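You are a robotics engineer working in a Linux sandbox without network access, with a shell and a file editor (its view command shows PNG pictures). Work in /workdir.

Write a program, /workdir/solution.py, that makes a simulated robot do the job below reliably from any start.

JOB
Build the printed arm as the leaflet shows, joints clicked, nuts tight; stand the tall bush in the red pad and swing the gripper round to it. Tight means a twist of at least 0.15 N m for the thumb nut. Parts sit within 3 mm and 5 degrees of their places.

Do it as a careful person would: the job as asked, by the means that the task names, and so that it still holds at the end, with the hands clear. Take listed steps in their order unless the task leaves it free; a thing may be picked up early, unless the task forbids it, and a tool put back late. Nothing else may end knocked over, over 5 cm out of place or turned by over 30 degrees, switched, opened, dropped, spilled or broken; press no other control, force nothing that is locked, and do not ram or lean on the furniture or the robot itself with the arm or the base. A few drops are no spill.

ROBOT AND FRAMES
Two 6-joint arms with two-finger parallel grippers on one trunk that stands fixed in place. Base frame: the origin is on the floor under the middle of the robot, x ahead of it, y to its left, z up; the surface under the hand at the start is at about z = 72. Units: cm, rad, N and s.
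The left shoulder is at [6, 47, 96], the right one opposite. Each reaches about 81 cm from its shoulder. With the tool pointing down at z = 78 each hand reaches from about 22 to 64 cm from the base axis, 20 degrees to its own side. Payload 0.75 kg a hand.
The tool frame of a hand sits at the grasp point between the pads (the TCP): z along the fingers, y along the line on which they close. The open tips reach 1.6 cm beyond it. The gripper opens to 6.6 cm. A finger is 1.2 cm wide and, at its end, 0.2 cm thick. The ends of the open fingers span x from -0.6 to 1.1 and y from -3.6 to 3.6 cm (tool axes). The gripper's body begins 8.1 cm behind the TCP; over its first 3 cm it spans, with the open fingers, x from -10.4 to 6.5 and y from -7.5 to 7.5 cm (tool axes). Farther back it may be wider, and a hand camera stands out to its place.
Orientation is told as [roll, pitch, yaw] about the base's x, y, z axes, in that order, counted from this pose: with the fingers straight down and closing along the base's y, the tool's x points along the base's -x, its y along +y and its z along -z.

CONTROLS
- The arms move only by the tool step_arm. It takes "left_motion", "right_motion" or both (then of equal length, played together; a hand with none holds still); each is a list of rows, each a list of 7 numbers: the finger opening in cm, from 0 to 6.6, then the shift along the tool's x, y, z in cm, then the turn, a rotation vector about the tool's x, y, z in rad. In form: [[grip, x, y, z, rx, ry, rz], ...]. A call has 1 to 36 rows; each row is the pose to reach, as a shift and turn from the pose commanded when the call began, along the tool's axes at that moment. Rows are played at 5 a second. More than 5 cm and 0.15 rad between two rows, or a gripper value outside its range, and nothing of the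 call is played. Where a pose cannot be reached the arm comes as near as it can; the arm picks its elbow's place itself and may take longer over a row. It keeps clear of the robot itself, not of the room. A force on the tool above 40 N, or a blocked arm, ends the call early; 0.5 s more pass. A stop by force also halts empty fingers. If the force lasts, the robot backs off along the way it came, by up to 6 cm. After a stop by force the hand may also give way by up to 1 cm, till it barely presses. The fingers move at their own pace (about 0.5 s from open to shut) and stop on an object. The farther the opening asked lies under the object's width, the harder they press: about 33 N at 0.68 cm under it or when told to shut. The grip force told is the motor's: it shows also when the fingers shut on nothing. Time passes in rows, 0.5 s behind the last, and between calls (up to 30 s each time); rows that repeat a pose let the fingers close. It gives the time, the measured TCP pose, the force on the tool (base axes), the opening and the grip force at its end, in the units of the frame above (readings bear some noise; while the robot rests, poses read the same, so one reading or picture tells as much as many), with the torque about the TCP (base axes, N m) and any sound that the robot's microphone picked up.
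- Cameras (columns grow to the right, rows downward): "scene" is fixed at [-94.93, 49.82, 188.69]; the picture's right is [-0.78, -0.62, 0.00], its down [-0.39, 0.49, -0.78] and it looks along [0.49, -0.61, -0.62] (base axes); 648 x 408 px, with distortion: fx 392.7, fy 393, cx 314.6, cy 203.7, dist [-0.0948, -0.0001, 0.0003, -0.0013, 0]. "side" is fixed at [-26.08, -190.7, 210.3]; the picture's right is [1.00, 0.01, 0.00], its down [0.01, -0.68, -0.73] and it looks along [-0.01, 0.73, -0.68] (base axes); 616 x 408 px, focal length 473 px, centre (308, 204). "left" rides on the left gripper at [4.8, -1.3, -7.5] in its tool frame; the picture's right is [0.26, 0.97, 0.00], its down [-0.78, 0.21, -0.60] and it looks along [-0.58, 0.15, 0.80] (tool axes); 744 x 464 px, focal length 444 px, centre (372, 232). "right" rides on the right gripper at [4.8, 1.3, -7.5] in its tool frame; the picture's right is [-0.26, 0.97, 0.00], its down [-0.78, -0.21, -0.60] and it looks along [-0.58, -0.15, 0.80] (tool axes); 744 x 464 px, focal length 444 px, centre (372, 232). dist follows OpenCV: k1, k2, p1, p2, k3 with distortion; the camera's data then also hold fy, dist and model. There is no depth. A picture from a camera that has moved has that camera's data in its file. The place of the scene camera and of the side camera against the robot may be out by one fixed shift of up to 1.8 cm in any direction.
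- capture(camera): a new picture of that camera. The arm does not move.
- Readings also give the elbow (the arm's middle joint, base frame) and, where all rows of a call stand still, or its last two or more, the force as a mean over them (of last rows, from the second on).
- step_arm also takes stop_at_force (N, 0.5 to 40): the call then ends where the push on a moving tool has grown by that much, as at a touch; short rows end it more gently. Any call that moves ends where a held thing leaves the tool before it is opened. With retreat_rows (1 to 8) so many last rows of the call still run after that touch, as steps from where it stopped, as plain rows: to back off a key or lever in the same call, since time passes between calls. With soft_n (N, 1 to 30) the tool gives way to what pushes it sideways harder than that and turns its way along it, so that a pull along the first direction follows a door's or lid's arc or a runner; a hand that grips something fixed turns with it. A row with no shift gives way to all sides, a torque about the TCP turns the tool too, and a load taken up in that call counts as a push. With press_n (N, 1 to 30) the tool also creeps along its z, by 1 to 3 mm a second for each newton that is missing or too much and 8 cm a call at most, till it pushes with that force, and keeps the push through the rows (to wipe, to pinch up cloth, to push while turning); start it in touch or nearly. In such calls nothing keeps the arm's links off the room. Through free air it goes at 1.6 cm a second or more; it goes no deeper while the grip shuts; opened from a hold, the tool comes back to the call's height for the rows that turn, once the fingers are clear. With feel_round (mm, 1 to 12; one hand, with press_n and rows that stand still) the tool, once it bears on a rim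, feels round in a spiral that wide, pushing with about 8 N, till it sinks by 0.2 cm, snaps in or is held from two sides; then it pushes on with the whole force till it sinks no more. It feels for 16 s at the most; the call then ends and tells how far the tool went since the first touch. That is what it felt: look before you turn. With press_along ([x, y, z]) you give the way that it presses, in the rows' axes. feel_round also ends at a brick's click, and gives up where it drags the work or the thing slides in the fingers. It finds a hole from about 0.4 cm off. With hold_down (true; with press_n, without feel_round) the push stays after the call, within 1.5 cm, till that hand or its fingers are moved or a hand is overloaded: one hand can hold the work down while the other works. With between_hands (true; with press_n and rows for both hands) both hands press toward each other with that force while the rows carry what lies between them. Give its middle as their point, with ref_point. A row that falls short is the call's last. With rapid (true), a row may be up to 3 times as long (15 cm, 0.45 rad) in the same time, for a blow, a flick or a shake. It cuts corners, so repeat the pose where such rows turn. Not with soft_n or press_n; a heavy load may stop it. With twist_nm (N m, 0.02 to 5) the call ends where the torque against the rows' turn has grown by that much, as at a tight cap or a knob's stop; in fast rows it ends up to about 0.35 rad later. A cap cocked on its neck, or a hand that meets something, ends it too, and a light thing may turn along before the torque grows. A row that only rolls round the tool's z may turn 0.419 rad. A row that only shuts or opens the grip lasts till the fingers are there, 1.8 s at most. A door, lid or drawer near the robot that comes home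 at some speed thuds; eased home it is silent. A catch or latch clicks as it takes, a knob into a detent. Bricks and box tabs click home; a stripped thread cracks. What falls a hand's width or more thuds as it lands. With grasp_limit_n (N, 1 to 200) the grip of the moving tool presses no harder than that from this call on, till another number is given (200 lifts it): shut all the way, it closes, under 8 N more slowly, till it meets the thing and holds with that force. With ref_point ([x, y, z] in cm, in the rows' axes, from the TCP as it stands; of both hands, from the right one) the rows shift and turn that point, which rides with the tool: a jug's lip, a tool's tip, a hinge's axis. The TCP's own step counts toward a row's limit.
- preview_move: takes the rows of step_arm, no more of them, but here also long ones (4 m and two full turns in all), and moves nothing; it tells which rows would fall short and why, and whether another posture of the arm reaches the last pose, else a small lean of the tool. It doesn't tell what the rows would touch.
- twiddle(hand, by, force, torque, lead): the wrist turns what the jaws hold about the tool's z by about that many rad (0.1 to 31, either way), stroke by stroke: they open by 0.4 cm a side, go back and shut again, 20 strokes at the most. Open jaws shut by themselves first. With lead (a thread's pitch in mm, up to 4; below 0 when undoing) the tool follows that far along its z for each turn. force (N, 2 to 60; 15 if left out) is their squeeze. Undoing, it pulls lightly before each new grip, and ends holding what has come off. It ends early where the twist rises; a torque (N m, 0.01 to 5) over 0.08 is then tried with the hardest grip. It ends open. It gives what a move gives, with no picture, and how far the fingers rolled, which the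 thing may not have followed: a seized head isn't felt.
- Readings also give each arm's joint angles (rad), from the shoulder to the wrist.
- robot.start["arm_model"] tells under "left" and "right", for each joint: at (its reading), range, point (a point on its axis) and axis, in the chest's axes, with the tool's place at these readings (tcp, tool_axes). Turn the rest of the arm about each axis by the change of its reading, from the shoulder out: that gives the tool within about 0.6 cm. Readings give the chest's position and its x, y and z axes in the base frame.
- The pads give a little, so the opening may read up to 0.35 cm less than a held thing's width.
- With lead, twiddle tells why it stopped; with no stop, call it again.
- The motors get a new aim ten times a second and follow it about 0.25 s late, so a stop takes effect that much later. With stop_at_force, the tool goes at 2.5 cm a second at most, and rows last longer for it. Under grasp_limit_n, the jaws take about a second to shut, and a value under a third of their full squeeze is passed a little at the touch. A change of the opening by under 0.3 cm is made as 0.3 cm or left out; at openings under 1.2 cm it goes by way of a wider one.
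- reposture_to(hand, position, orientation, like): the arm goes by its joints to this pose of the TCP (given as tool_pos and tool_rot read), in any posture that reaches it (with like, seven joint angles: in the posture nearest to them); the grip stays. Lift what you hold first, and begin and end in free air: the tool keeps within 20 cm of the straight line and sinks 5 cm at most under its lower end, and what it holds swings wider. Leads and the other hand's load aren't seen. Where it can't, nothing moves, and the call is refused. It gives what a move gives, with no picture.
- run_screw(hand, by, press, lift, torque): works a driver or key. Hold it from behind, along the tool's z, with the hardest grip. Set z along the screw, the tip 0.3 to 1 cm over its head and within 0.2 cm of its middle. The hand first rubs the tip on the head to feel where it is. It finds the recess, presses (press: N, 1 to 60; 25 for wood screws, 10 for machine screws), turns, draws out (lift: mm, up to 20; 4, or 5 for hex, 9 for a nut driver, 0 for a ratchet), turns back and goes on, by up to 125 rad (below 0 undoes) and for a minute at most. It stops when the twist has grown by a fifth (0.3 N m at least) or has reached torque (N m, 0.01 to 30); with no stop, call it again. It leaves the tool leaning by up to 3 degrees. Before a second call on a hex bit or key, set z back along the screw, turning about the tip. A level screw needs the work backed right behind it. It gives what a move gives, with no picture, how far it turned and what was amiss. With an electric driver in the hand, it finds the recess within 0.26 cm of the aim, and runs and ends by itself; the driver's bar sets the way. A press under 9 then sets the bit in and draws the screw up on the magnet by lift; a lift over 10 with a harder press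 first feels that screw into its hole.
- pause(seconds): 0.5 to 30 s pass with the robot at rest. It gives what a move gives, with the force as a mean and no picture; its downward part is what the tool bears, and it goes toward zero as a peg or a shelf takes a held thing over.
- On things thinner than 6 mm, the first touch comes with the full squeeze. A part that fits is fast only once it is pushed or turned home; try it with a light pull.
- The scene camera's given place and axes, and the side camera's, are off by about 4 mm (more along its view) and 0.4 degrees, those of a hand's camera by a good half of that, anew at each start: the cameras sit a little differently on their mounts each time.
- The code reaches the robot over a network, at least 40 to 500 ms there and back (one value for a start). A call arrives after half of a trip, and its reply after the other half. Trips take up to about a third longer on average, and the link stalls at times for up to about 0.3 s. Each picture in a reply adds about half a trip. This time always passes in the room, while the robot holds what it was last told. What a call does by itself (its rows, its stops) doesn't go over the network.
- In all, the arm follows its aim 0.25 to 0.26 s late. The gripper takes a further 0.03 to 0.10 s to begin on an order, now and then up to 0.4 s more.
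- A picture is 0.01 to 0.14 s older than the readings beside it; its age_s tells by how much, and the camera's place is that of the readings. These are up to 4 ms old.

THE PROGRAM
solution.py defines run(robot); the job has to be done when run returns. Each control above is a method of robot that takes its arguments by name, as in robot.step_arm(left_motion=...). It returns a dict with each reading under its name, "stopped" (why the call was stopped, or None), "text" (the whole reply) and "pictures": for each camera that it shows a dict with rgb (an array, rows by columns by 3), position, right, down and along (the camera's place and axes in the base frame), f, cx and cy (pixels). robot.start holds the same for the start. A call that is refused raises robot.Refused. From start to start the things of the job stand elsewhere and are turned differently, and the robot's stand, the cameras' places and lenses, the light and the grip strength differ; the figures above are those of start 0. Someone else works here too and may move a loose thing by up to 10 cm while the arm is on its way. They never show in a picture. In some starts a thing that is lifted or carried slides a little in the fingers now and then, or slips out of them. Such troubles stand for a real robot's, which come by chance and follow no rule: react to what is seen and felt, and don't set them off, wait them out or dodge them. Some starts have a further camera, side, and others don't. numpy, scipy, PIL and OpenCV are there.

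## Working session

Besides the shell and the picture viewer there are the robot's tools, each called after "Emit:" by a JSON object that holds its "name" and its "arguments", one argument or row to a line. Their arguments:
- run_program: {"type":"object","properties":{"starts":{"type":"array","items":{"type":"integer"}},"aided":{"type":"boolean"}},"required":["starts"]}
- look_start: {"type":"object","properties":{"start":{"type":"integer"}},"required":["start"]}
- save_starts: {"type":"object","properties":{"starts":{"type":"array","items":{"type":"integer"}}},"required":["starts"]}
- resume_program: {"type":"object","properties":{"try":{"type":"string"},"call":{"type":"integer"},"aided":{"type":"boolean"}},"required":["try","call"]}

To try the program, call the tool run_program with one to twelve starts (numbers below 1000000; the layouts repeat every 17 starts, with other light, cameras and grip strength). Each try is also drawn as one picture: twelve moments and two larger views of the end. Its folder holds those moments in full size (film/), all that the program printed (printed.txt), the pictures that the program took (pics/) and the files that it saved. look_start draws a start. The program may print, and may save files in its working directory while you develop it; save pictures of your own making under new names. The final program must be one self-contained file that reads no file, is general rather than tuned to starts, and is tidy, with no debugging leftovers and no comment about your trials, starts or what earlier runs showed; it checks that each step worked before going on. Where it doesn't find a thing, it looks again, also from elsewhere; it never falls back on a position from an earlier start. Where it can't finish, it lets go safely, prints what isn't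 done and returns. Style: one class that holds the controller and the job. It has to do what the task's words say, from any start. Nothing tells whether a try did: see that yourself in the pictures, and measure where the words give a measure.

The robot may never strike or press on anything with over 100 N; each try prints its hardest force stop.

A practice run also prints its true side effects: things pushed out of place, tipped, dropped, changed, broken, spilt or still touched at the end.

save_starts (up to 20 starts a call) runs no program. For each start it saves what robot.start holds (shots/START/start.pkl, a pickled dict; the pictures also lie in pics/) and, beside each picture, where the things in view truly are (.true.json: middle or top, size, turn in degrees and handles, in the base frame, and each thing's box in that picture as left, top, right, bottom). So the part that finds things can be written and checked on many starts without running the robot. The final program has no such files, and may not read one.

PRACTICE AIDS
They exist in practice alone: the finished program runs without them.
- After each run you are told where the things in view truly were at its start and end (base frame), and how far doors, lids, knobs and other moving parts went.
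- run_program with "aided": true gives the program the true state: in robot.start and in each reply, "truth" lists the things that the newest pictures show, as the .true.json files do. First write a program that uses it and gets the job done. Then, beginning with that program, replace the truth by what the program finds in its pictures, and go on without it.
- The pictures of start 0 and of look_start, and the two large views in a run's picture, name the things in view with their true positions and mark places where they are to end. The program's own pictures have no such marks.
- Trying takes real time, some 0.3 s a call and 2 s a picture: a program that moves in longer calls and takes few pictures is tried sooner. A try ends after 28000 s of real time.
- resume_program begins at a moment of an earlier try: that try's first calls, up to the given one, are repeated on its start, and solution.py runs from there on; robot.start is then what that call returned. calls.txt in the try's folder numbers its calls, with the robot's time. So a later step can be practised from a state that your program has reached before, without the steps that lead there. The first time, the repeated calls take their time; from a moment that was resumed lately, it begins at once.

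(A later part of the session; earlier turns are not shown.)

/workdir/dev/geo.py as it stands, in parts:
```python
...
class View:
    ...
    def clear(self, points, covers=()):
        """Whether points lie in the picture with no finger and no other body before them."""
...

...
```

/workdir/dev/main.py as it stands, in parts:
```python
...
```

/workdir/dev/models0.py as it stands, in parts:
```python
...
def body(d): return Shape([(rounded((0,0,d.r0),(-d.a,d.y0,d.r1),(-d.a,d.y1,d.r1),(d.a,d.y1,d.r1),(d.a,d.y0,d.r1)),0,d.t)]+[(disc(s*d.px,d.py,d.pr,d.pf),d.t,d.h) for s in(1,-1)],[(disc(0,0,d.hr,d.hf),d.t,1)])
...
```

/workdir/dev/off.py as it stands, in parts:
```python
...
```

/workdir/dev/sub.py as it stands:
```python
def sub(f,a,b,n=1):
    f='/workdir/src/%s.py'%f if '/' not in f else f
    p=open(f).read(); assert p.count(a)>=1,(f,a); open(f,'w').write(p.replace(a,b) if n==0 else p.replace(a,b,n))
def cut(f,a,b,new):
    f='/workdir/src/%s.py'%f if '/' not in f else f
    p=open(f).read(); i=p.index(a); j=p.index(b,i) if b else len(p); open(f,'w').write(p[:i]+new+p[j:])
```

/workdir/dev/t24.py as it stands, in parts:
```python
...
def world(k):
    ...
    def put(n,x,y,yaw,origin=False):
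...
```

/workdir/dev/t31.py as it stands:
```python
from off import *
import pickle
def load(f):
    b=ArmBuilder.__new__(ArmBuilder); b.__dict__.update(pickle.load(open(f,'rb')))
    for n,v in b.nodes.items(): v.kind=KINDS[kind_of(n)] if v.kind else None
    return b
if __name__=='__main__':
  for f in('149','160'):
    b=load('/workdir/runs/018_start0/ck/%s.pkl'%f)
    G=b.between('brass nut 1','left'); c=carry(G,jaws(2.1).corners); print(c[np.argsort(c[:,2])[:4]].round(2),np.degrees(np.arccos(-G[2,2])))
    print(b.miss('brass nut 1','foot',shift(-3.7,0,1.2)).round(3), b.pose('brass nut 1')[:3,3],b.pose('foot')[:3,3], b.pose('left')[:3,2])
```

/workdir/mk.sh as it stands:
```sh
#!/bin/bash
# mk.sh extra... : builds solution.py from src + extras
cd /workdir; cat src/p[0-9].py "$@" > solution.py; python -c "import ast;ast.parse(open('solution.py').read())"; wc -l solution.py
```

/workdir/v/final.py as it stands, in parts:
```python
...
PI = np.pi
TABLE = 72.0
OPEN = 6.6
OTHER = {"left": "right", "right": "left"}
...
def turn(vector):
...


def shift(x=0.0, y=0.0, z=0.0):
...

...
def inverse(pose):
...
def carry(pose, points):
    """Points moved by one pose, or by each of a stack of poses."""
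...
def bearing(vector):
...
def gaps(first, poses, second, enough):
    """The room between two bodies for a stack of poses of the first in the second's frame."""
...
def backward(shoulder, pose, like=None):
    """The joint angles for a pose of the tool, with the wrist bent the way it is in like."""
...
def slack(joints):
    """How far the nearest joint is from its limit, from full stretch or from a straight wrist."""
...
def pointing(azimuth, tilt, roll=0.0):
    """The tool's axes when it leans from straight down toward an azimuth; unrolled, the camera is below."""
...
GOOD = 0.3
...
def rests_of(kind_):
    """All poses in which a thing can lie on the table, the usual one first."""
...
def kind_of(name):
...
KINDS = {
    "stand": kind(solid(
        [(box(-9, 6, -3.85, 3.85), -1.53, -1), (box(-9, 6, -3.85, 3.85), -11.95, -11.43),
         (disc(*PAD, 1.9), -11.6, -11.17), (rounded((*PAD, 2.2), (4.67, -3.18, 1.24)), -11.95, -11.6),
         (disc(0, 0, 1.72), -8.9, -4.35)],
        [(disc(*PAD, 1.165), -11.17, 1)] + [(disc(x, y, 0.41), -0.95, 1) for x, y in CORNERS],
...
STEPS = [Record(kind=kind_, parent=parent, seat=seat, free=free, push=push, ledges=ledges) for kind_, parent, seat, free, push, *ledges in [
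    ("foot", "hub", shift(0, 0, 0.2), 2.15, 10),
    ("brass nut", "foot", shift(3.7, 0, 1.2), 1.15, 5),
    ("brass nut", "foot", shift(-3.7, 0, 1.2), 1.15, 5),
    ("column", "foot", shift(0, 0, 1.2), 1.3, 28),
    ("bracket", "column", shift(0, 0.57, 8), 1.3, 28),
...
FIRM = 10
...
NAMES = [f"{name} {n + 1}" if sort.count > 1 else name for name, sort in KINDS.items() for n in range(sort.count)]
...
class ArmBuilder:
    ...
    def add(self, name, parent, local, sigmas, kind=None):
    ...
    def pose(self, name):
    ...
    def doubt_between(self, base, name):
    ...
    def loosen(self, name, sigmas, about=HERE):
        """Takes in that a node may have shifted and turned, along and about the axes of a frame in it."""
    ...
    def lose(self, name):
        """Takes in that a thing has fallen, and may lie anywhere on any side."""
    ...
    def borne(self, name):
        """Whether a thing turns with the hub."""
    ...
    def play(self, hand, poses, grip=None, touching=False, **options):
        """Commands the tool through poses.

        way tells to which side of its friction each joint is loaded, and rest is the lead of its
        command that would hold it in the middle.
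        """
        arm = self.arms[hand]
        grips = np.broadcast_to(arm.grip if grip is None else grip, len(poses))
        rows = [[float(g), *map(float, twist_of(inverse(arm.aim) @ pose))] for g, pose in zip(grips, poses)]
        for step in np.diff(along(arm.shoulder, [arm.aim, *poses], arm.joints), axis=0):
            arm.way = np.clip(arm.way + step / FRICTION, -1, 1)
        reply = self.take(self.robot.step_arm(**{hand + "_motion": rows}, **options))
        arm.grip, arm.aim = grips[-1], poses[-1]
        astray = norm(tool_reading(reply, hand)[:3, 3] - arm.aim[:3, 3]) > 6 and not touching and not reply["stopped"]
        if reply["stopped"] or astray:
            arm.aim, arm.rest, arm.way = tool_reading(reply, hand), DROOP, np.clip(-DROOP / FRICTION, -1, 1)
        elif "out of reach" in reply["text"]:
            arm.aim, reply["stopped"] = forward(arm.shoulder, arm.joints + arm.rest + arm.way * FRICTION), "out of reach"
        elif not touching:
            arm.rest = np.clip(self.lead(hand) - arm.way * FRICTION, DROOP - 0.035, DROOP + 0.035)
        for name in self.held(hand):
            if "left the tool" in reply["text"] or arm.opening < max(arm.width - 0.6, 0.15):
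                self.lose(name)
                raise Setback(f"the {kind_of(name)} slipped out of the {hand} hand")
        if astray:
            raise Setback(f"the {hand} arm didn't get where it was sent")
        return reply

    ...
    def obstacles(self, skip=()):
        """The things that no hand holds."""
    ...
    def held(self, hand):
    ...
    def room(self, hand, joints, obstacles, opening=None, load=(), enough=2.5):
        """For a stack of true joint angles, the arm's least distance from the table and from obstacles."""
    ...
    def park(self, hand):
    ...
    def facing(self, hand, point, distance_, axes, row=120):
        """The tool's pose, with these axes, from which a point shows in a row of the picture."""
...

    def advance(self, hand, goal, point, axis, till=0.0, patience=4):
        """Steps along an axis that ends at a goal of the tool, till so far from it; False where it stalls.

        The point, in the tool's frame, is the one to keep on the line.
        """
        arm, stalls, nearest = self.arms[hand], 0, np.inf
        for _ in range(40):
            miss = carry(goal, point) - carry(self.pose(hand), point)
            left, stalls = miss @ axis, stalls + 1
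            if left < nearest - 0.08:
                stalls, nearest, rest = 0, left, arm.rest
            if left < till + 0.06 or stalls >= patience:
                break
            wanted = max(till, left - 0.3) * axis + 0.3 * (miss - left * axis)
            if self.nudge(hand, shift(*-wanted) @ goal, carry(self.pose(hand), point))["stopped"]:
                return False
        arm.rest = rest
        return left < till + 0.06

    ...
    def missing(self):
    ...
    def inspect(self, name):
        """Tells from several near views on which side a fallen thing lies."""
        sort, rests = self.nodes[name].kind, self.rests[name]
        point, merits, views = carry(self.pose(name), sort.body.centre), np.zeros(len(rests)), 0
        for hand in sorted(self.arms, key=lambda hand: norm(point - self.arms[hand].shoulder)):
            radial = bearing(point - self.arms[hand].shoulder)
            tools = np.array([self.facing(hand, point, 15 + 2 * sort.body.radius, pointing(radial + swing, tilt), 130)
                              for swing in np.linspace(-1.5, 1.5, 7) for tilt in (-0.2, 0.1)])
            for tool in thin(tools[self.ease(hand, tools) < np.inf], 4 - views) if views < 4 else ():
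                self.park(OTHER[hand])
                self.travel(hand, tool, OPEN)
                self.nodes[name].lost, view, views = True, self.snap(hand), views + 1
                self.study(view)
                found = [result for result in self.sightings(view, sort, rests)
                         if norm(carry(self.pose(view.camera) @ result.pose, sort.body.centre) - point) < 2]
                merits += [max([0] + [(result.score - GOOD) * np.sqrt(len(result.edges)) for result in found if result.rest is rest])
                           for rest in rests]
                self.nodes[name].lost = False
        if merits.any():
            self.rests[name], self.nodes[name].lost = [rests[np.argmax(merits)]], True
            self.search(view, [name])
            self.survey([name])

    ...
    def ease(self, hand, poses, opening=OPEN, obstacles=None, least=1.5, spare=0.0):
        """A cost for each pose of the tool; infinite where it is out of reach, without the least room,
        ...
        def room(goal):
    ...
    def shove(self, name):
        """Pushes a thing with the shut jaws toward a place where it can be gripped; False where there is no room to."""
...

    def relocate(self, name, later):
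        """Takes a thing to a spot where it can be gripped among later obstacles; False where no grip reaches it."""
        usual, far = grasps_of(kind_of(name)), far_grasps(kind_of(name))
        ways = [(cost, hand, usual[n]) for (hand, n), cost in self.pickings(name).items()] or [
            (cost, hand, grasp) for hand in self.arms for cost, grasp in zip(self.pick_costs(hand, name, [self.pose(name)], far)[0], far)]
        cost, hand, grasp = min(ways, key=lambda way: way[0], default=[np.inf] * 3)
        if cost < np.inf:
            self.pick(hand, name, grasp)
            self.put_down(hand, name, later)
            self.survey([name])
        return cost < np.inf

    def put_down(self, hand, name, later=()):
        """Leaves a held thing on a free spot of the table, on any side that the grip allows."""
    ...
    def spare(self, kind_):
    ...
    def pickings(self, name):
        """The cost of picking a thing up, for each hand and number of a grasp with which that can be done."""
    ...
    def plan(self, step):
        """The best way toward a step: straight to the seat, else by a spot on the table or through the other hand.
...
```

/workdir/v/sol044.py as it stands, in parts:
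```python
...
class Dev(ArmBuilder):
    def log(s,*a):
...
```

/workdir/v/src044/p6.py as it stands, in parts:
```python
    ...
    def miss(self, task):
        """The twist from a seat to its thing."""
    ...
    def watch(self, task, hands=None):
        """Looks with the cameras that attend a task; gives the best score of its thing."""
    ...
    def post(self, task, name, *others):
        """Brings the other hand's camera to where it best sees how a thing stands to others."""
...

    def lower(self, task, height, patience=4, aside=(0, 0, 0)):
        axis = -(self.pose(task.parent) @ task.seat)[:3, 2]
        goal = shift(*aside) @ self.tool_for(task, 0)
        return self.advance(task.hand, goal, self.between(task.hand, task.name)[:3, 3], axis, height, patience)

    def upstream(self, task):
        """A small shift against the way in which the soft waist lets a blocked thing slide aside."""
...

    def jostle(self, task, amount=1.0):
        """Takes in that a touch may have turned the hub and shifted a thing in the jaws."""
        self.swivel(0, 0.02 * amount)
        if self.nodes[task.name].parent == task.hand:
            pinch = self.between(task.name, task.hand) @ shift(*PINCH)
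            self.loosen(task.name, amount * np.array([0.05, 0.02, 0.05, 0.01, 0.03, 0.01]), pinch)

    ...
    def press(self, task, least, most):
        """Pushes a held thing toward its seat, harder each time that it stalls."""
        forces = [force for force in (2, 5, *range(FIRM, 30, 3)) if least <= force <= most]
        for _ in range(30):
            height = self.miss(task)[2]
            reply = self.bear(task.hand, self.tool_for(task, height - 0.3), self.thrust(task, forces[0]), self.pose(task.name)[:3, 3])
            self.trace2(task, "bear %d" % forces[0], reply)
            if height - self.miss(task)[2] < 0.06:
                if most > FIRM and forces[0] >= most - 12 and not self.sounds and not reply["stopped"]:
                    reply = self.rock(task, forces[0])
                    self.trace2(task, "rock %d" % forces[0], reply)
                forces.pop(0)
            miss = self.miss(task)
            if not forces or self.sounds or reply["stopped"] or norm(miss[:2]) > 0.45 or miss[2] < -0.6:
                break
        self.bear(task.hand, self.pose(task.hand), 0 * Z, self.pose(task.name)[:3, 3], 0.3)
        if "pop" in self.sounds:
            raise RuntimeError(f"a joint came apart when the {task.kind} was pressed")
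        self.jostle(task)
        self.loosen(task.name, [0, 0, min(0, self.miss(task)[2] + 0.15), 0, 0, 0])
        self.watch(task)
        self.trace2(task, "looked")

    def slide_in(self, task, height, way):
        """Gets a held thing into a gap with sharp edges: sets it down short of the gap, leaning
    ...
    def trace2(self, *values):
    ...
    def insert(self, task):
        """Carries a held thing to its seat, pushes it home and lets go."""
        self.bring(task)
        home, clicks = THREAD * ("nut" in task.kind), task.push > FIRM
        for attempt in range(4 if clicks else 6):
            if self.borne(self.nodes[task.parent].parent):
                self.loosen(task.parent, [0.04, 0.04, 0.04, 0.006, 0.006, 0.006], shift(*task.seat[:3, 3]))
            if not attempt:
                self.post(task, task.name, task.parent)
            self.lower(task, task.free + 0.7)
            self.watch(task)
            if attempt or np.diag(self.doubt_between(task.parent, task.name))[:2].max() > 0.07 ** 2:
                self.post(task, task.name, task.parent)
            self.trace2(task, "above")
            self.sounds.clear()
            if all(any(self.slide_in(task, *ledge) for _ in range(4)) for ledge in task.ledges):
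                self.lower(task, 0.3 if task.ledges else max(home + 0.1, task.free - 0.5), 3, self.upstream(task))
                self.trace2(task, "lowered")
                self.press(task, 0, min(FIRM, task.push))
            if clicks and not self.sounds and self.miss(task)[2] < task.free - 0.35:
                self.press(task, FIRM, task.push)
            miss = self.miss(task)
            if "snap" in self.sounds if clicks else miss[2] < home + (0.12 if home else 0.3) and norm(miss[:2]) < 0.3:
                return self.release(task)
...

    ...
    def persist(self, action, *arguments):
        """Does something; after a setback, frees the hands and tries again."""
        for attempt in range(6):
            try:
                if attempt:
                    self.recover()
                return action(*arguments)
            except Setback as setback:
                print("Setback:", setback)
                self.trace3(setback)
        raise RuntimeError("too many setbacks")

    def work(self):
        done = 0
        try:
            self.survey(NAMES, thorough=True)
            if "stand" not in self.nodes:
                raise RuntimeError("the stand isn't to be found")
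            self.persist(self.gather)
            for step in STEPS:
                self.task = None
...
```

```bash
cd /workdir/dev; python - <<'E'
from sub import *
sub('p4','''    def advance(self, hand, goal, point, axis, till=0.0, patience=4):
        """Steps along an axis that ends at a goal of the tool, till so far from it; False where it stalls.

        The point, in the tool's frame, is the one to keep on the line.
        """''','''    def advance(self, hand, goal, point, axis, till=0.0, patience=4, wary=False):
        """Steps along an axis that ends at a goal of the tool, till so far from it; False where it stalls.

        The point, in the tool's frame, is the one to keep on the line. If wary, slow headway off the line counts as a stall.
        """''')
sub('p4',"if left < nearest - 0.08:","if left < nearest - max(0.08, 2 * wary * norm(miss - left * axis)):")
sub('p6','''    def lower(self, task, height, patience=4, aside=(0, 0, 0)):''','''    def lower(self, task, height, patience=4, aside=(0, 0, 0), wary=False):''')
sub('p6',"axis, height, patience)\n","axis, height, patience, wary)\n")
sub('p6','''    def jostle(self''','''    def meet(self, task, height):
        """Lowers a held thing into the mouth of its seat; False where it lands beside a level one, which gives way to a push."""
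        level = abs((self.pose(task.parent) @ task.seat)[2, 2]) < 0.5
        entered = self.lower(task, height, 2 if level else 3, self.upstream(task), level)
        self.trace2(task, "lowered")
        return entered or not level or norm(self.miss(task)[:2]) < 0.15

    def jostle(self''')
cut('p6','        for attempt in range(4 if clicks else 6):','            miss = self.miss(task)\n            if "snap"','''        for attempt in range(6):
            if self.borne(self.nodes[task.parent].parent):
                self.loosen(task.parent, [0.04, 0.04, 0.04, 0.006, 0.006, 0.006], shift(*task.seat[:3, 3]))
            if not attempt:
                self.post(task, task.name, task.parent)
            self.lower(task, task.free + 0.7)
            if self.watch(task) < GOOD / 2 and attempt:
                break
            if attempt or np.diag(self.doubt_between(task.parent, task.name))[:2].max() > 0.07 ** 2:
                self.post(task, task.name, task.parent)
            self.trace2(task, "above")
            self.sounds.clear()
            caught = all(any(self.slide_in(task, *ledge) for _ in range(4)) for ledge in task.ledges)
            if caught and self.meet(task, 0.3 if task.ledges else max(home + 0.1, task.free - 0.5)):
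                self.press(task, 0, min(FIRM, task.push))
                if clicks and not self.sounds and self.miss(task)[2] < task.free - 0.35:
                    self.press(task, FIRM, task.push)
''')
sub('p5','''            for name in self.held(hand):
                self.put_down(hand, name)
''','''            for name in self.held(hand):
                with suppress(Setback):
                    self.park(OTHER[hand])
                self.put_down(hand, name)
''')
sub('p5','''        for hand in sorted(self.arms, key=lambda hand: norm(point - self.arms[hand].shoulder)):
''','''        for reach, hand in product((15, 22, 30), sorted(self.arms, key=lambda hand: norm(point - self.arms[hand].shoulder))):
''')
sub('p5',"point, 15 + 2 * sort.body.radius,","point, reach + 2 * sort.body.radius,")
E
grep -n "def insert" -A34 ../src/p6.py | tail -14; cat > t57.py <<'E'
from t31 import *
b=load('/workdir/runs/044_start106/ck/581.pkl'); sort=KINDS['bracket']; b.lose('bracket')
for point in ([72.3,11.9,75],[76,20,75],[70,0,74],[62,-2,73]):
  point=np.array(point,float); out=[]
  for reach,hand in product((15,22,30),('left','right')):
    radial=bearing(point-b.arms[hand].shoulder)
    tools=np.array([b.facing(hand,point,reach+2*sort.body.radius,pointing(radial+s,t),130) for s in np.linspace(-1.5,1.5,7) for t in (-.2,.1)])
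    out.append(int((b.ease(hand,tools)<np.inf).sum()))
  print(point,out)
E
python t57.py; awk '$1>=320 && $1<=333' ../runs/044_start111/fits.txt | cut -c1-220 | head -4; awk '$1>=62 && $1<=76' ../runs/044_start112/fits.txt | cut -c1-220 | head -4
```

```text
163-            miss = self.miss(task)
164-            if "snap" in self.sounds if clicks else miss[2] < home + (0.12 if home else 0.3) and norm(miss[:2]) < 0.3:
165-                return self.release(task)
166-            self.glide(task.hand, self.tool_for(task, task.free + 1.3))
167-            self.jostle(task, 2)
168-            if not self.fits(task):
169-                break
170-        raise Setback(f"the {task.kind} doesn't go on")
171-
172-    def lay(self, task):
173-        """Carries a held thing to a spot on the table and leaves it there."""
174-        task.eyes = [task.hand]
175-        self.sounds.clear()
176-        self.bring(task)
[72.3 11.9 75. ] [0, 0, 0, 0, 0, 0]
[76. 20. 75.] [0, 0, 0, 0, 0, 0]
[70.  0. 74.] [0, 0, 0, 0, 0, 0]
[62. -2. 73.] [0, 0, 0, 0, 0, 0]
324 right foot 0.59 n64 sc10.1 su1.0; brass nut 2 0.47 n72 sc3.5 su1.6
327 left brass nut 1 0.67 n100 sc7.5 su1.0; stand 0.61 n163 sc2.5 su1.6; motor 0.43 n158 sc0.6 su1.0; column 0.58 n275 sc0.3 su0.5; foot 0.60 n52 sc0.6 su0.5; hub 0.35 n104 sc0.4 su0.8; clamp 0.61 n104 sc0.4 su0.2; body 
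329 left brass nut 1 0.00 n98 sc4.1 su0.2; stand 0.68 n61 sc2.1 su0.5; motor 0.61 n55 sc1.5 su0.6; column 0.58 n215 sc0.5 su1.1; clamp 0.45 n25 sc0.4 su0.3; body 0.69 n62 sc0.5 su0.4
332 right stand 0.69 n330 sc4.8 su0.4; forearm 0.71 n112 sc0.6 su0.5; column 0.73 n326 sc0.5 su0.7; foot 0.63 n326 sc0.4 su2.2; hub 0.55 n98 sc0.3 su0.4; motor 0.34 n84 sc0.6 su0.3; body 0.78 n118 sc0.6 su0.9; clamp 0.78
63 left foot 0.56 n234 sc4.9 su0.4; hub 0.43 n49 sc7.3 su1.5; stand 0.50 n23 sc1.9 su2.0; forearm 0.79 n128 sc1.5 su0.9; finger 2 0.77 n71 sc0.8 su1.0
64 right foot 0.54 n280 sc1.2 su0.9; hub 0.27 n101 sc0.6 su2.0; stand 0.51 n110 sc0.5 su0.8; motor 0.50 n272 sc0.5 su0.3; column 0.46 n159 sc0.4 su0.4; brass nut 1 0.52 n68 sc0.6 su0.5
67 left foot 0.60 n302 sc6.1 su0.2; hub 0.25 n59 sc2.6 su1.8; stand 0.44 n38 sc1.2 su1.8; forearm 0.63 n191 sc1.2 su1.2; body 0.70 n90 sc0.8 su1.2; finger 2 0.79 n113 sc0.5 su1.1
68 right foot 0.57 n367 sc0.9 su1.4; hub 0.39 n110 sc0.5 su0.6; stand 0.50 n128 sc0.4 su0.4; motor 0.48 n272 sc0.4 su0.2; column 0.46 n249 sc0.3 su0.9; brass nut 1 0.52 n68 sc0.5 su0.2
```

```bash
cd /workdir/dev; cat > t57.py <<'E'
from t31 import *
b=load('/workdir/runs/044_start106/ck/581.pkl'); sort=KINDS['bracket']; b.lose('bracket'); print(sort.body.radius)
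point=np.array([72.3,11.9,75.]); hand='left'; radial=bearing(point-b.arms[hand].shoulder)
for reach in (15,22,30):
  for t in (-.2,.1,.4,.7):
    T=b.facing(hand,point,reach+2*sort.body.radius,pointing(radial,t),130); q=backward(b.arms[hand].shoulder,T)
    print(reach,t,T[:3,3].round(),(T@b.nodes[hand+' camera'].local)[:3,3].round(),q.round(2),round(slack(q),2),b.room(hand,q[None],b.obstacles(),OPEN))
E
python t57.py
```

```text
5.432368268076089
15 -0.2 [70. 12. 92.] [ 67.  12. 100.] [-0.5   1.17  0.21 -0.    1.96 -0.02] -0.21 [2.5]
15 0.1 [66. 14. 91.] [60. 15. 98.] [-0.51  1.15  0.21  0.    1.68 -0.02] -0.21 [2.5]
15 0.4 [62. 16. 88.] [55. 18. 93.] [-0.51  0.85  0.89  0.01  1.   -0.03] 0.36 [2.5]
15 0.7 [59. 17. 84.] [51. 20. 87.] [-0.52  0.65  1.52  0.07  0.27 -0.09] 0.07 [2.5]
22 -0.2 [68. 12. 99.] [ 65.  12. 107.] [-0.51  1.08  0.21 -0.01  2.05 -0.03] -0.21 [2.5]
22 0.1 [62. 15. 97.] [ 57.  16. 104.] [-0.52  1.05  0.21  0.    1.78 -0.03] -0.21 [2.5]
22 0.4 [57. 18. 93.] [50. 20. 98.] [-0.53  0.59  1.19  0.02  0.96 -0.05] 0.62 [2.5]
22 0.7 [53. 20. 87.] [45. 23. 90.] [-0.54  0.42  1.81  0.15  0.21 -0.19] 0.01 [2.5]
30 -0.2 [ 67.  12. 107.] [ 63.  12. 115.] [-0.53  0.98  0.21 -0.01  2.15 -0.04] -0.21 [2.5]
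30 0.1 [ 59.  16. 104.] [ 53.  17. 111.] [-0.54  0.93  0.21  0.01  1.9  -0.05] -0.21 [2.5]
30 0.4 [52. 20. 98.] [ 45.  22. 103.] [-0.55  0.35  1.4   0.03  0.99 -0.07] 0.79 [2.5]
30 0.7 [46. 22. 91.] [38. 25. 93.] [-0.57  0.17  2.07  0.26  0.21 -0.31] 0.01 [2.5]
```

```bash
cd /workdir/dev; python - <<'E'
from sub import *
sub('p5',"for reach, hand in product((15, 22, 30), sorted","for tilts, hand in product(((-0.2, 0.1), (0.3, 0.5)), sorted")
sub('p5',"point, reach + 2 * sort.body.radius,","point, 15 + 2 * sort.body.radius,")
sub('p5',"for tilt in (-0.2, 0.1)])","for tilt in tilts])")
E
cat > t57.py <<'E'
from t31 import *
b=load('/workdir/runs/044_start106/ck/581.pkl'); b.lose('bracket')
for r in (5.4,1.3):
 for point in ([72.3,11.9,75],[76,20,75],[70,0,74],[62,-2,73],[60,5,73],[62,-12,73],[45,0,73]):
  point=np.array(point,float); out=[]
  for ts,hand in product(((-.2,.1),(.3,.5)),('left','right')):
    radial=bearing(point-b.arms[hand].shoulder)
    tools=np.array([b.facing(hand,point,15+2*r,pointing(radial+s,t),130) for s in np.linspace(-1.5,1.5,7) for t in ts])
    out.append(int((b.ease(hand,tools)<np.inf).sum()))
  print(r,point,out)
E
python t57.py; cd ..; ./mk.sh dev/harness.py dev/main.py; echo 044_start106 581 > dev/resume.txt; echo till=5 > dev/cfg.txt
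cat > dev/t58.py <<'E'
# fallen parts: is there a way on?
from t24 import *
rng=np.random.default_rng(int(sys.argv[1]))
class B(ArmBuilder):
    def pick(s,*a): raise StopIteration('relocate')
    def park(s,*a): raise StopIteration('shove')
for it in range(400):
    k=int(rng.integers(17)); b=world(k); b.__class__=B
    for n in NAMES:
        if n not in b.nodes: b.add(n,'table',shift(30+.3*len(n),20-45*(n[-1]=='2')),np.zeros(6),KINDS[kind_of(n)])
    i=int(rng.integers(16))
    for s in STEPS[:i]: b.put(b.spare(s.kind)[0],s.parent,s.seat,np.zeros(6))
    step=STEPS[i]; name=b.spare(step.kind)[0]
    for o in b.spare(step.kind)[1:]: b.nodes[o].lost=True
    sort=KINDS[step.kind]; R=rests_of(step.kind); a,z=b.pose(name)[:2,3],(b.pose(step.parent)@step.seat)[:2,3]
    while True:
        r=int(rng.integers(len(R))); c=carry(R[r],sort.body.centre); p=a+(z-a)*rng.random()+rng.normal(0,5,2)
        P=shift(*p)@turn(rng.random()*2*PI*Z)@shift(-c[0],-c[1])@R[r]
        if p[0]>26 and min(gaps(sort.body,(inverse(pl)@shift(z=TABLE)@P)[None],o,1)[0] for o,pl in b.obstacles([name]))>.05: break
    b.put(name,'table',P,np.zeros(6)); t=time.time()
    try:
        T=b.plan(step); res='plan %s %d'%(T.parent=='table',len(T.holds)) if T.holds else b.relocate(name,[]) or b.shove(name) or 'NONE picks %d'%len(b.pickings(name))
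    except StopIteration as e: res='%s picks %d'%(e,len(b.pickings(name)))
    except Setback as e: res='SETBACK %s'%e
    print(k,step.kind,'rest',r,p.round(1),res,'%.0fs'%(time.time()-t),flush=True)
E
cd dev; (nice python t58.py 1 > ../v/mc1.txt 2>&1 &)
```

```text
5.4 [72.3 11.9 75. ] [0, 0, 2, 0]
5.4 [76. 20. 75.] [0, 0, 3, 0]
5.4 [70.  0. 74.] [0, 0, 0, 0]
5.4 [62. -2. 73.] [0, 0, 0, 2]
5.4 [60.  5. 73.] [0, 0, 4, 0]
5.4 [ 62. -12.  73.] [0, 2, 0, 7]
5.4 [45.  0. 73.] [4, 5, 9, 10]
1.3 [72.3 11.9 75. ] [0, 0, 1, 0]
1.3 [76. 20. 75.] [0, 0, 1, 0]
1.3 [70.  0. 74.] [0, 0, 0, 0]
1.3 [62. -2. 73.] [0, 0, 0, 0]
1.3 [60.  5. 73.] [0, 0, 0, 0]
1.3 [ 62. -12.  73.] [0, 0, 0, 4]
1.3 [45.  0. 73.] [0, 0, 6, 6]
2396 solution.py
```

Emit:
{"name": "resume_program", "arguments": {
  "try": "044_start106",
  "call": 581,
  "aided": true
}}

```text
start 106: the program ran to its end; ended at 1066 s after 81 calls; force stops 0; side effects: none; picture: runs/045_start106/film.png
truly, at the start (base frame, cm): arm foot middle [49.8, 23.8, 73.2], turned -66.0 degrees; gear motor middle [41.7, 7.8, 73.9], turned -66.0 degrees; motor clamp middle [31.6, -9.0, 72.5], turned -117.0 degrees; tall bush middle [30.0, -21.6, 73.8], turned -93.0 degrees; arm column middle [56.1, 12.3, 76.6], turned -121.0 degrees; shoulder bracket middle [62.4, 20.7, 75.6], turned -78.0 degrees; upper arm middle [57.4, -21.4, 73.6], turned -76.0 degrees; forearm middle [48.8, -25.6, 73.2], turned -12.0 degrees; elbow cap middle [46.2, -13.3, 72.7], turned -93.0 degrees; gripper body middle [39.2, -21.9, 73.2], turned -93.0 degrees; gripper finger middle [38.1, -28.3, 72.6], turned -78.0 degrees; gripper finger middle [33.2, -34.5, 72.6], turned -110.0 degrees; thumb nut middle [33.3, 15.6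, 72.7], turned 174.0 degrees; thumb nut middle [29.3, 9.6, 72.7], turned 154.0 degrees; thumb nut middle [31.0, 28.4, 72.7], turned 168.0 degrees; thumb nut middle [37.6, 23.6, 72.7], turned -158.0 degrees
truly, at the end (base frame, cm): arm foot middle [52.5, 0.4, 85.4], turned -75.0 degrees; gear motor middle [41.7, 7.8, 73.9], turned -66.0 degrees; motor clamp middle [31.6, -9.0, 72.5], turned -117.0 degrees; tall bush middle [30.0, -21.6, 73.8], turned -93.0 degrees; arm column middle [52.5, 0.4, 90.0], turned -75.0 degrees; shoulder bracket middle [53.0, 0.6, 97.0], turned -75.0 degrees; upper arm middle [57.4, -21.4, 73.6], turned -76.0 degrees; forearm middle [48.8, -25.6, 73.2], turned -12.0 degrees; elbow cap middle [46.2, -13.3, 72.7], turned -93.0 degrees; gripper body middle [39.2, -21.9, 73.2], turned -93.0 degrees; gripper finger middle [38.1, -28.3, 72.6], turned -78.0 degrees; gripper finger middle [33.2, -34.5, 72.6], turned -110.0 degrees; thumb nut middle [53.4, -3.1, 86.1], turned -146.0 degrees; thumb nut middle [51.6, 4.1, 86.1], turned -164.0 degrees; thumb nut middle [31.0, 28.4, 72.7], turned 168.0 degrees; thumb nut middle [37.6, 23.6, 72.7], turned -158.0 degrees
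```

```bash
cd /workdir; grep -E "SETBACK|NOTE|FAILED|ALL DONE|Error|stopped in|plan |picked |released \[" runs/045*/log.txt | cut -c1-150 | head -30; wc -l v/mc1.txt; grep -v " plan " v/mc1.txt | head -50
```

```text
582 930    ! step_arm heard: thud | stopped in row 9 (left hand): the held thing left the tool; the commanded pose is now the measured one ['heard', '
582 930   SETBACK the bracket slipped out of the left hand
610 982   NOTE inspected bracket [22.1  6.1  6.8  2.7  2.4]
610 982   plan  bracket to column 3.5 left w5.2 t42 r0
623 1003   picked  open 5.15 inhand [ 1.3  0.1  2.   0.3 -0.4 -0. ]
623 1003 CHECKPOINT picked bracket
660 1057   released [-0.2  0.2 -0.4 -0.1  0.1  0.5] sd [0.4 0.2 0.5 0.2 0.3 0.3] hub 0.1 [53.0, 0.6, 97.0] y-75.0 t0
232 v/mc1.txt
5 clamp rest 2 [35.6 -5.8] shove picks 0 5s
15 foot rest 3 [44.9  1.1] NONE picks 0 3s
11 bracket rest 3 [71.8 19.5] shove picks 0 2s
10 finger rest 3 [ 47.  -12.9] shove picks 0 7s
16 bracket rest 4 [62.4 -2.8] NONE picks 0 1s
1 finger rest 2 [ 50.4 -10.6] relocate picks 1 7s
13 bracket rest 2 [66.4 16.2] shove picks 0 1s
4 body rest 4 [ 44.9 -20.8] shove picks 0 5s
10 forearm rest 3 [53.1 -9.2] shove picks 0 2s
7 finger rest 0 [ 54.6 -16.9] shove picks 0 5s
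8 upper arm rest 3 [ 60.3 -13.3] shove picks 0 2s
6 clamp rest 0 [26.5 -9.8] shove picks 0 7s
6 finger rest 2 [ 50.9 -14.6] shove picks 0 8s
13 forearm rest 2 [ 50.3 -13.8] shove picks 0 3s
15 forearm rest 4 [ 58.4 -17.1] shove picks 0 1s
13 foot rest 6 [57.9 10.7] NONE picks 0 2s
1 column rest 2 [68.4  8. ] NONE picks 0 1s
6 brass nut rest 0 [41.6 -2. ] relocate picks 0 13s
4 foot rest 1 [62.1  4.5] NONE picks 0 1s
5 upper arm rest 4 [ 61.2 -18.9] shove picks 0 3s
13 forearm rest 2 [ 46.7 -14.8] shove picks 0 2s
12 finger rest 2 [ 38.9 -17.7] relocate picks 12 8s
15 brass nut rest 2 [58.7  6.8] NONE picks 0 4s
13 upper arm rest 3 [ 51.4 -13.9] shove picks 0 2s
8 finger rest 3 [ 54.6 -17.5] shove picks 0 6s
7 forearm rest 4 [ 54.1 -21.2] shove picks 0 2s
2 upper arm rest 3 [ 64.2 -12.4] shove picks 0 1s
15 finger rest 2 [ 49.5 -18.5] relocate picks 10 8s
10 body rest 2 [ 49.2 -10.1] shove picks 0 5s
11 upper arm rest 2 [ 67.6 -16.5] shove picks 0 1s
5 brass nut rest 0 [62.5  6.4] NONE picks 0 4s
5 column rest 4 [61.1 -2.4] NONE picks 0 7s
9 forearm rest 0 [ 68.3 -10.4] shove picks 0 0s
12 bush rest 1 [ 31.4 -11.8] relocate picks 6 14s
10 upper arm rest 4 [ 55.6 -19.2] shove picks 0 3s
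11 upper arm rest 4 [ 63.8 -25.1] shove picks 0 4s
9 brass nut rest 2 [61.  17.9] NONE picks 0 4s
0 column rest 4 [60.2  7.4] shove picks 0 2s
6 column rest 1 [ 53.5 -10. ] shove picks 0 1s
1 body rest 4 [ 44.9 -13.8] shove picks 0 6s
7 foot rest 2 [53.  12.3] shove picks 0 2s
5 body rest 3 [ 54.  -12.3] shove picks 0 4s
13 finger rest 0 [41.1 -0. ] shove picks 0 7s
5 body rest 5 [ 50.3 -16.2] shove picks 0 6s
7 upper arm rest 2 [68.4 -0.5] NONE picks 0 1s
14 finger rest 1 [ 51.9 -16.6] NONE picks 0 8s
2 upper arm rest 1 [ 61.1 -13.8] shove picks 0 1s
9 brass nut rest 2 [48.9 12.8] shove picks 0 8s
14 clamp rest 3 [ 55.7 -16.9] shove picks 0 3s
10 cap rest 2 [ 43.1 -14.8] shove picks 0 12s
```

```bash
cd /workdir; pkill -f t58.py; grep -c crack runs/04*/log.txt | grep -v ":0"; grep -h "CHECKPOINT survey" runs/044*/log.txt | tr '\n' ';'; cd dev; cat > t59.py <<'E'
from t31 import *
import glob
for f in sorted(glob.glob('/workdir/runs/044*/log.txt')+glob.glob('/workdir/runs/038*/log.txt')):
    c=[l.split()[0] for l in open(f) if 'CHECKPOINT survey' in l][0]
    b=load(f.replace('log.txt','ck/%s.pkl'%c))
    if b.missing() or int(c)>40: print(f,c,b.missing())
E
python t59.py; grep -o "^[0-9]* [a-z]*\|[a-z ]*? [^;]*" ../runs/044_start105/fits.txt | grep -B1 "?" | tr '\n' ' ' | cut -c1-1500
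```

```text
78 109 CHECKPOINT survey;26 48 CHECKPOINT survey;26 60 CHECKPOINT survey;26 52 CHECKPOINT survey;26 62 CHECKPOINT survey;26 54 CHECKPOINT survey;26 63 CHECKPOINT survey;26 47 CHECKPOINT survey;26 63 CHECKPOINT survey;26 51 CHECKPOINT survey;78 113 CHECKPOINT survey;26 46 CHECKPOINT survey;/workdir/runs/038_start13/log.txt 78 ['clamp']
/workdir/runs/044_start105/log.txt 78 ['finger 2']
/workdir/runs/044_start115/log.txt 78 ['clamp']
3 right  stand? 0.53 n364 sc16.4 su2.1  clamp? 0.70 n194 sc5.1 su0.6  column? 0.53 n314 sc3.3 su0.7  motor? 0.43 n298 sc4.6 su2.3 5 right  leaflet? 0.80 n171 sc7.5 su0.4  cap? 0.65 n58 sc3.5 su0.8  body? 0.59 n264 sc2.8 su0.5 7 right  bush? 0.79 n120 sc3.2 su0.3  forearm? 0.71 n362 sc4.6 su0.5  upper arm? 0.67 n343 sc3.6 su0.4  finger? 0.64 n185 sc3.8 su0.5 -- 13 right  black nut? 0.59 n95 sc4.1 su0.7 16 left  black nut? 0.63 n94 sc3.9 su0.7  brass nut? 0.62 n95 sc2.9 su0.6 18 left  foot? 0.69 n376 sc3.6 su2.7  brass nut? 0.60 n86 sc3.5 su0.9 20 left  bracket? 0.59 n341 sc3.1 su3.5 -- 31 right  clamp? 0.67 n204 sc3.4 su2.5 -- 189 right  body? 0.59 n266 sc3.9 su3.2 -- 806 left  bracket? 0.49 n355 sc3.1 su0.6 -- 814 left  bracket? 0.64 n365 sc5.5 su1.2 -- 2103 right  body? 0.64 n278 sc6.0 su0.7 -- 2197 right  finger? 0.65 n184 sc4.0 su3.8 -- 2251 right  bush? 0.79 n120 sc3.1 su0.7 
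```

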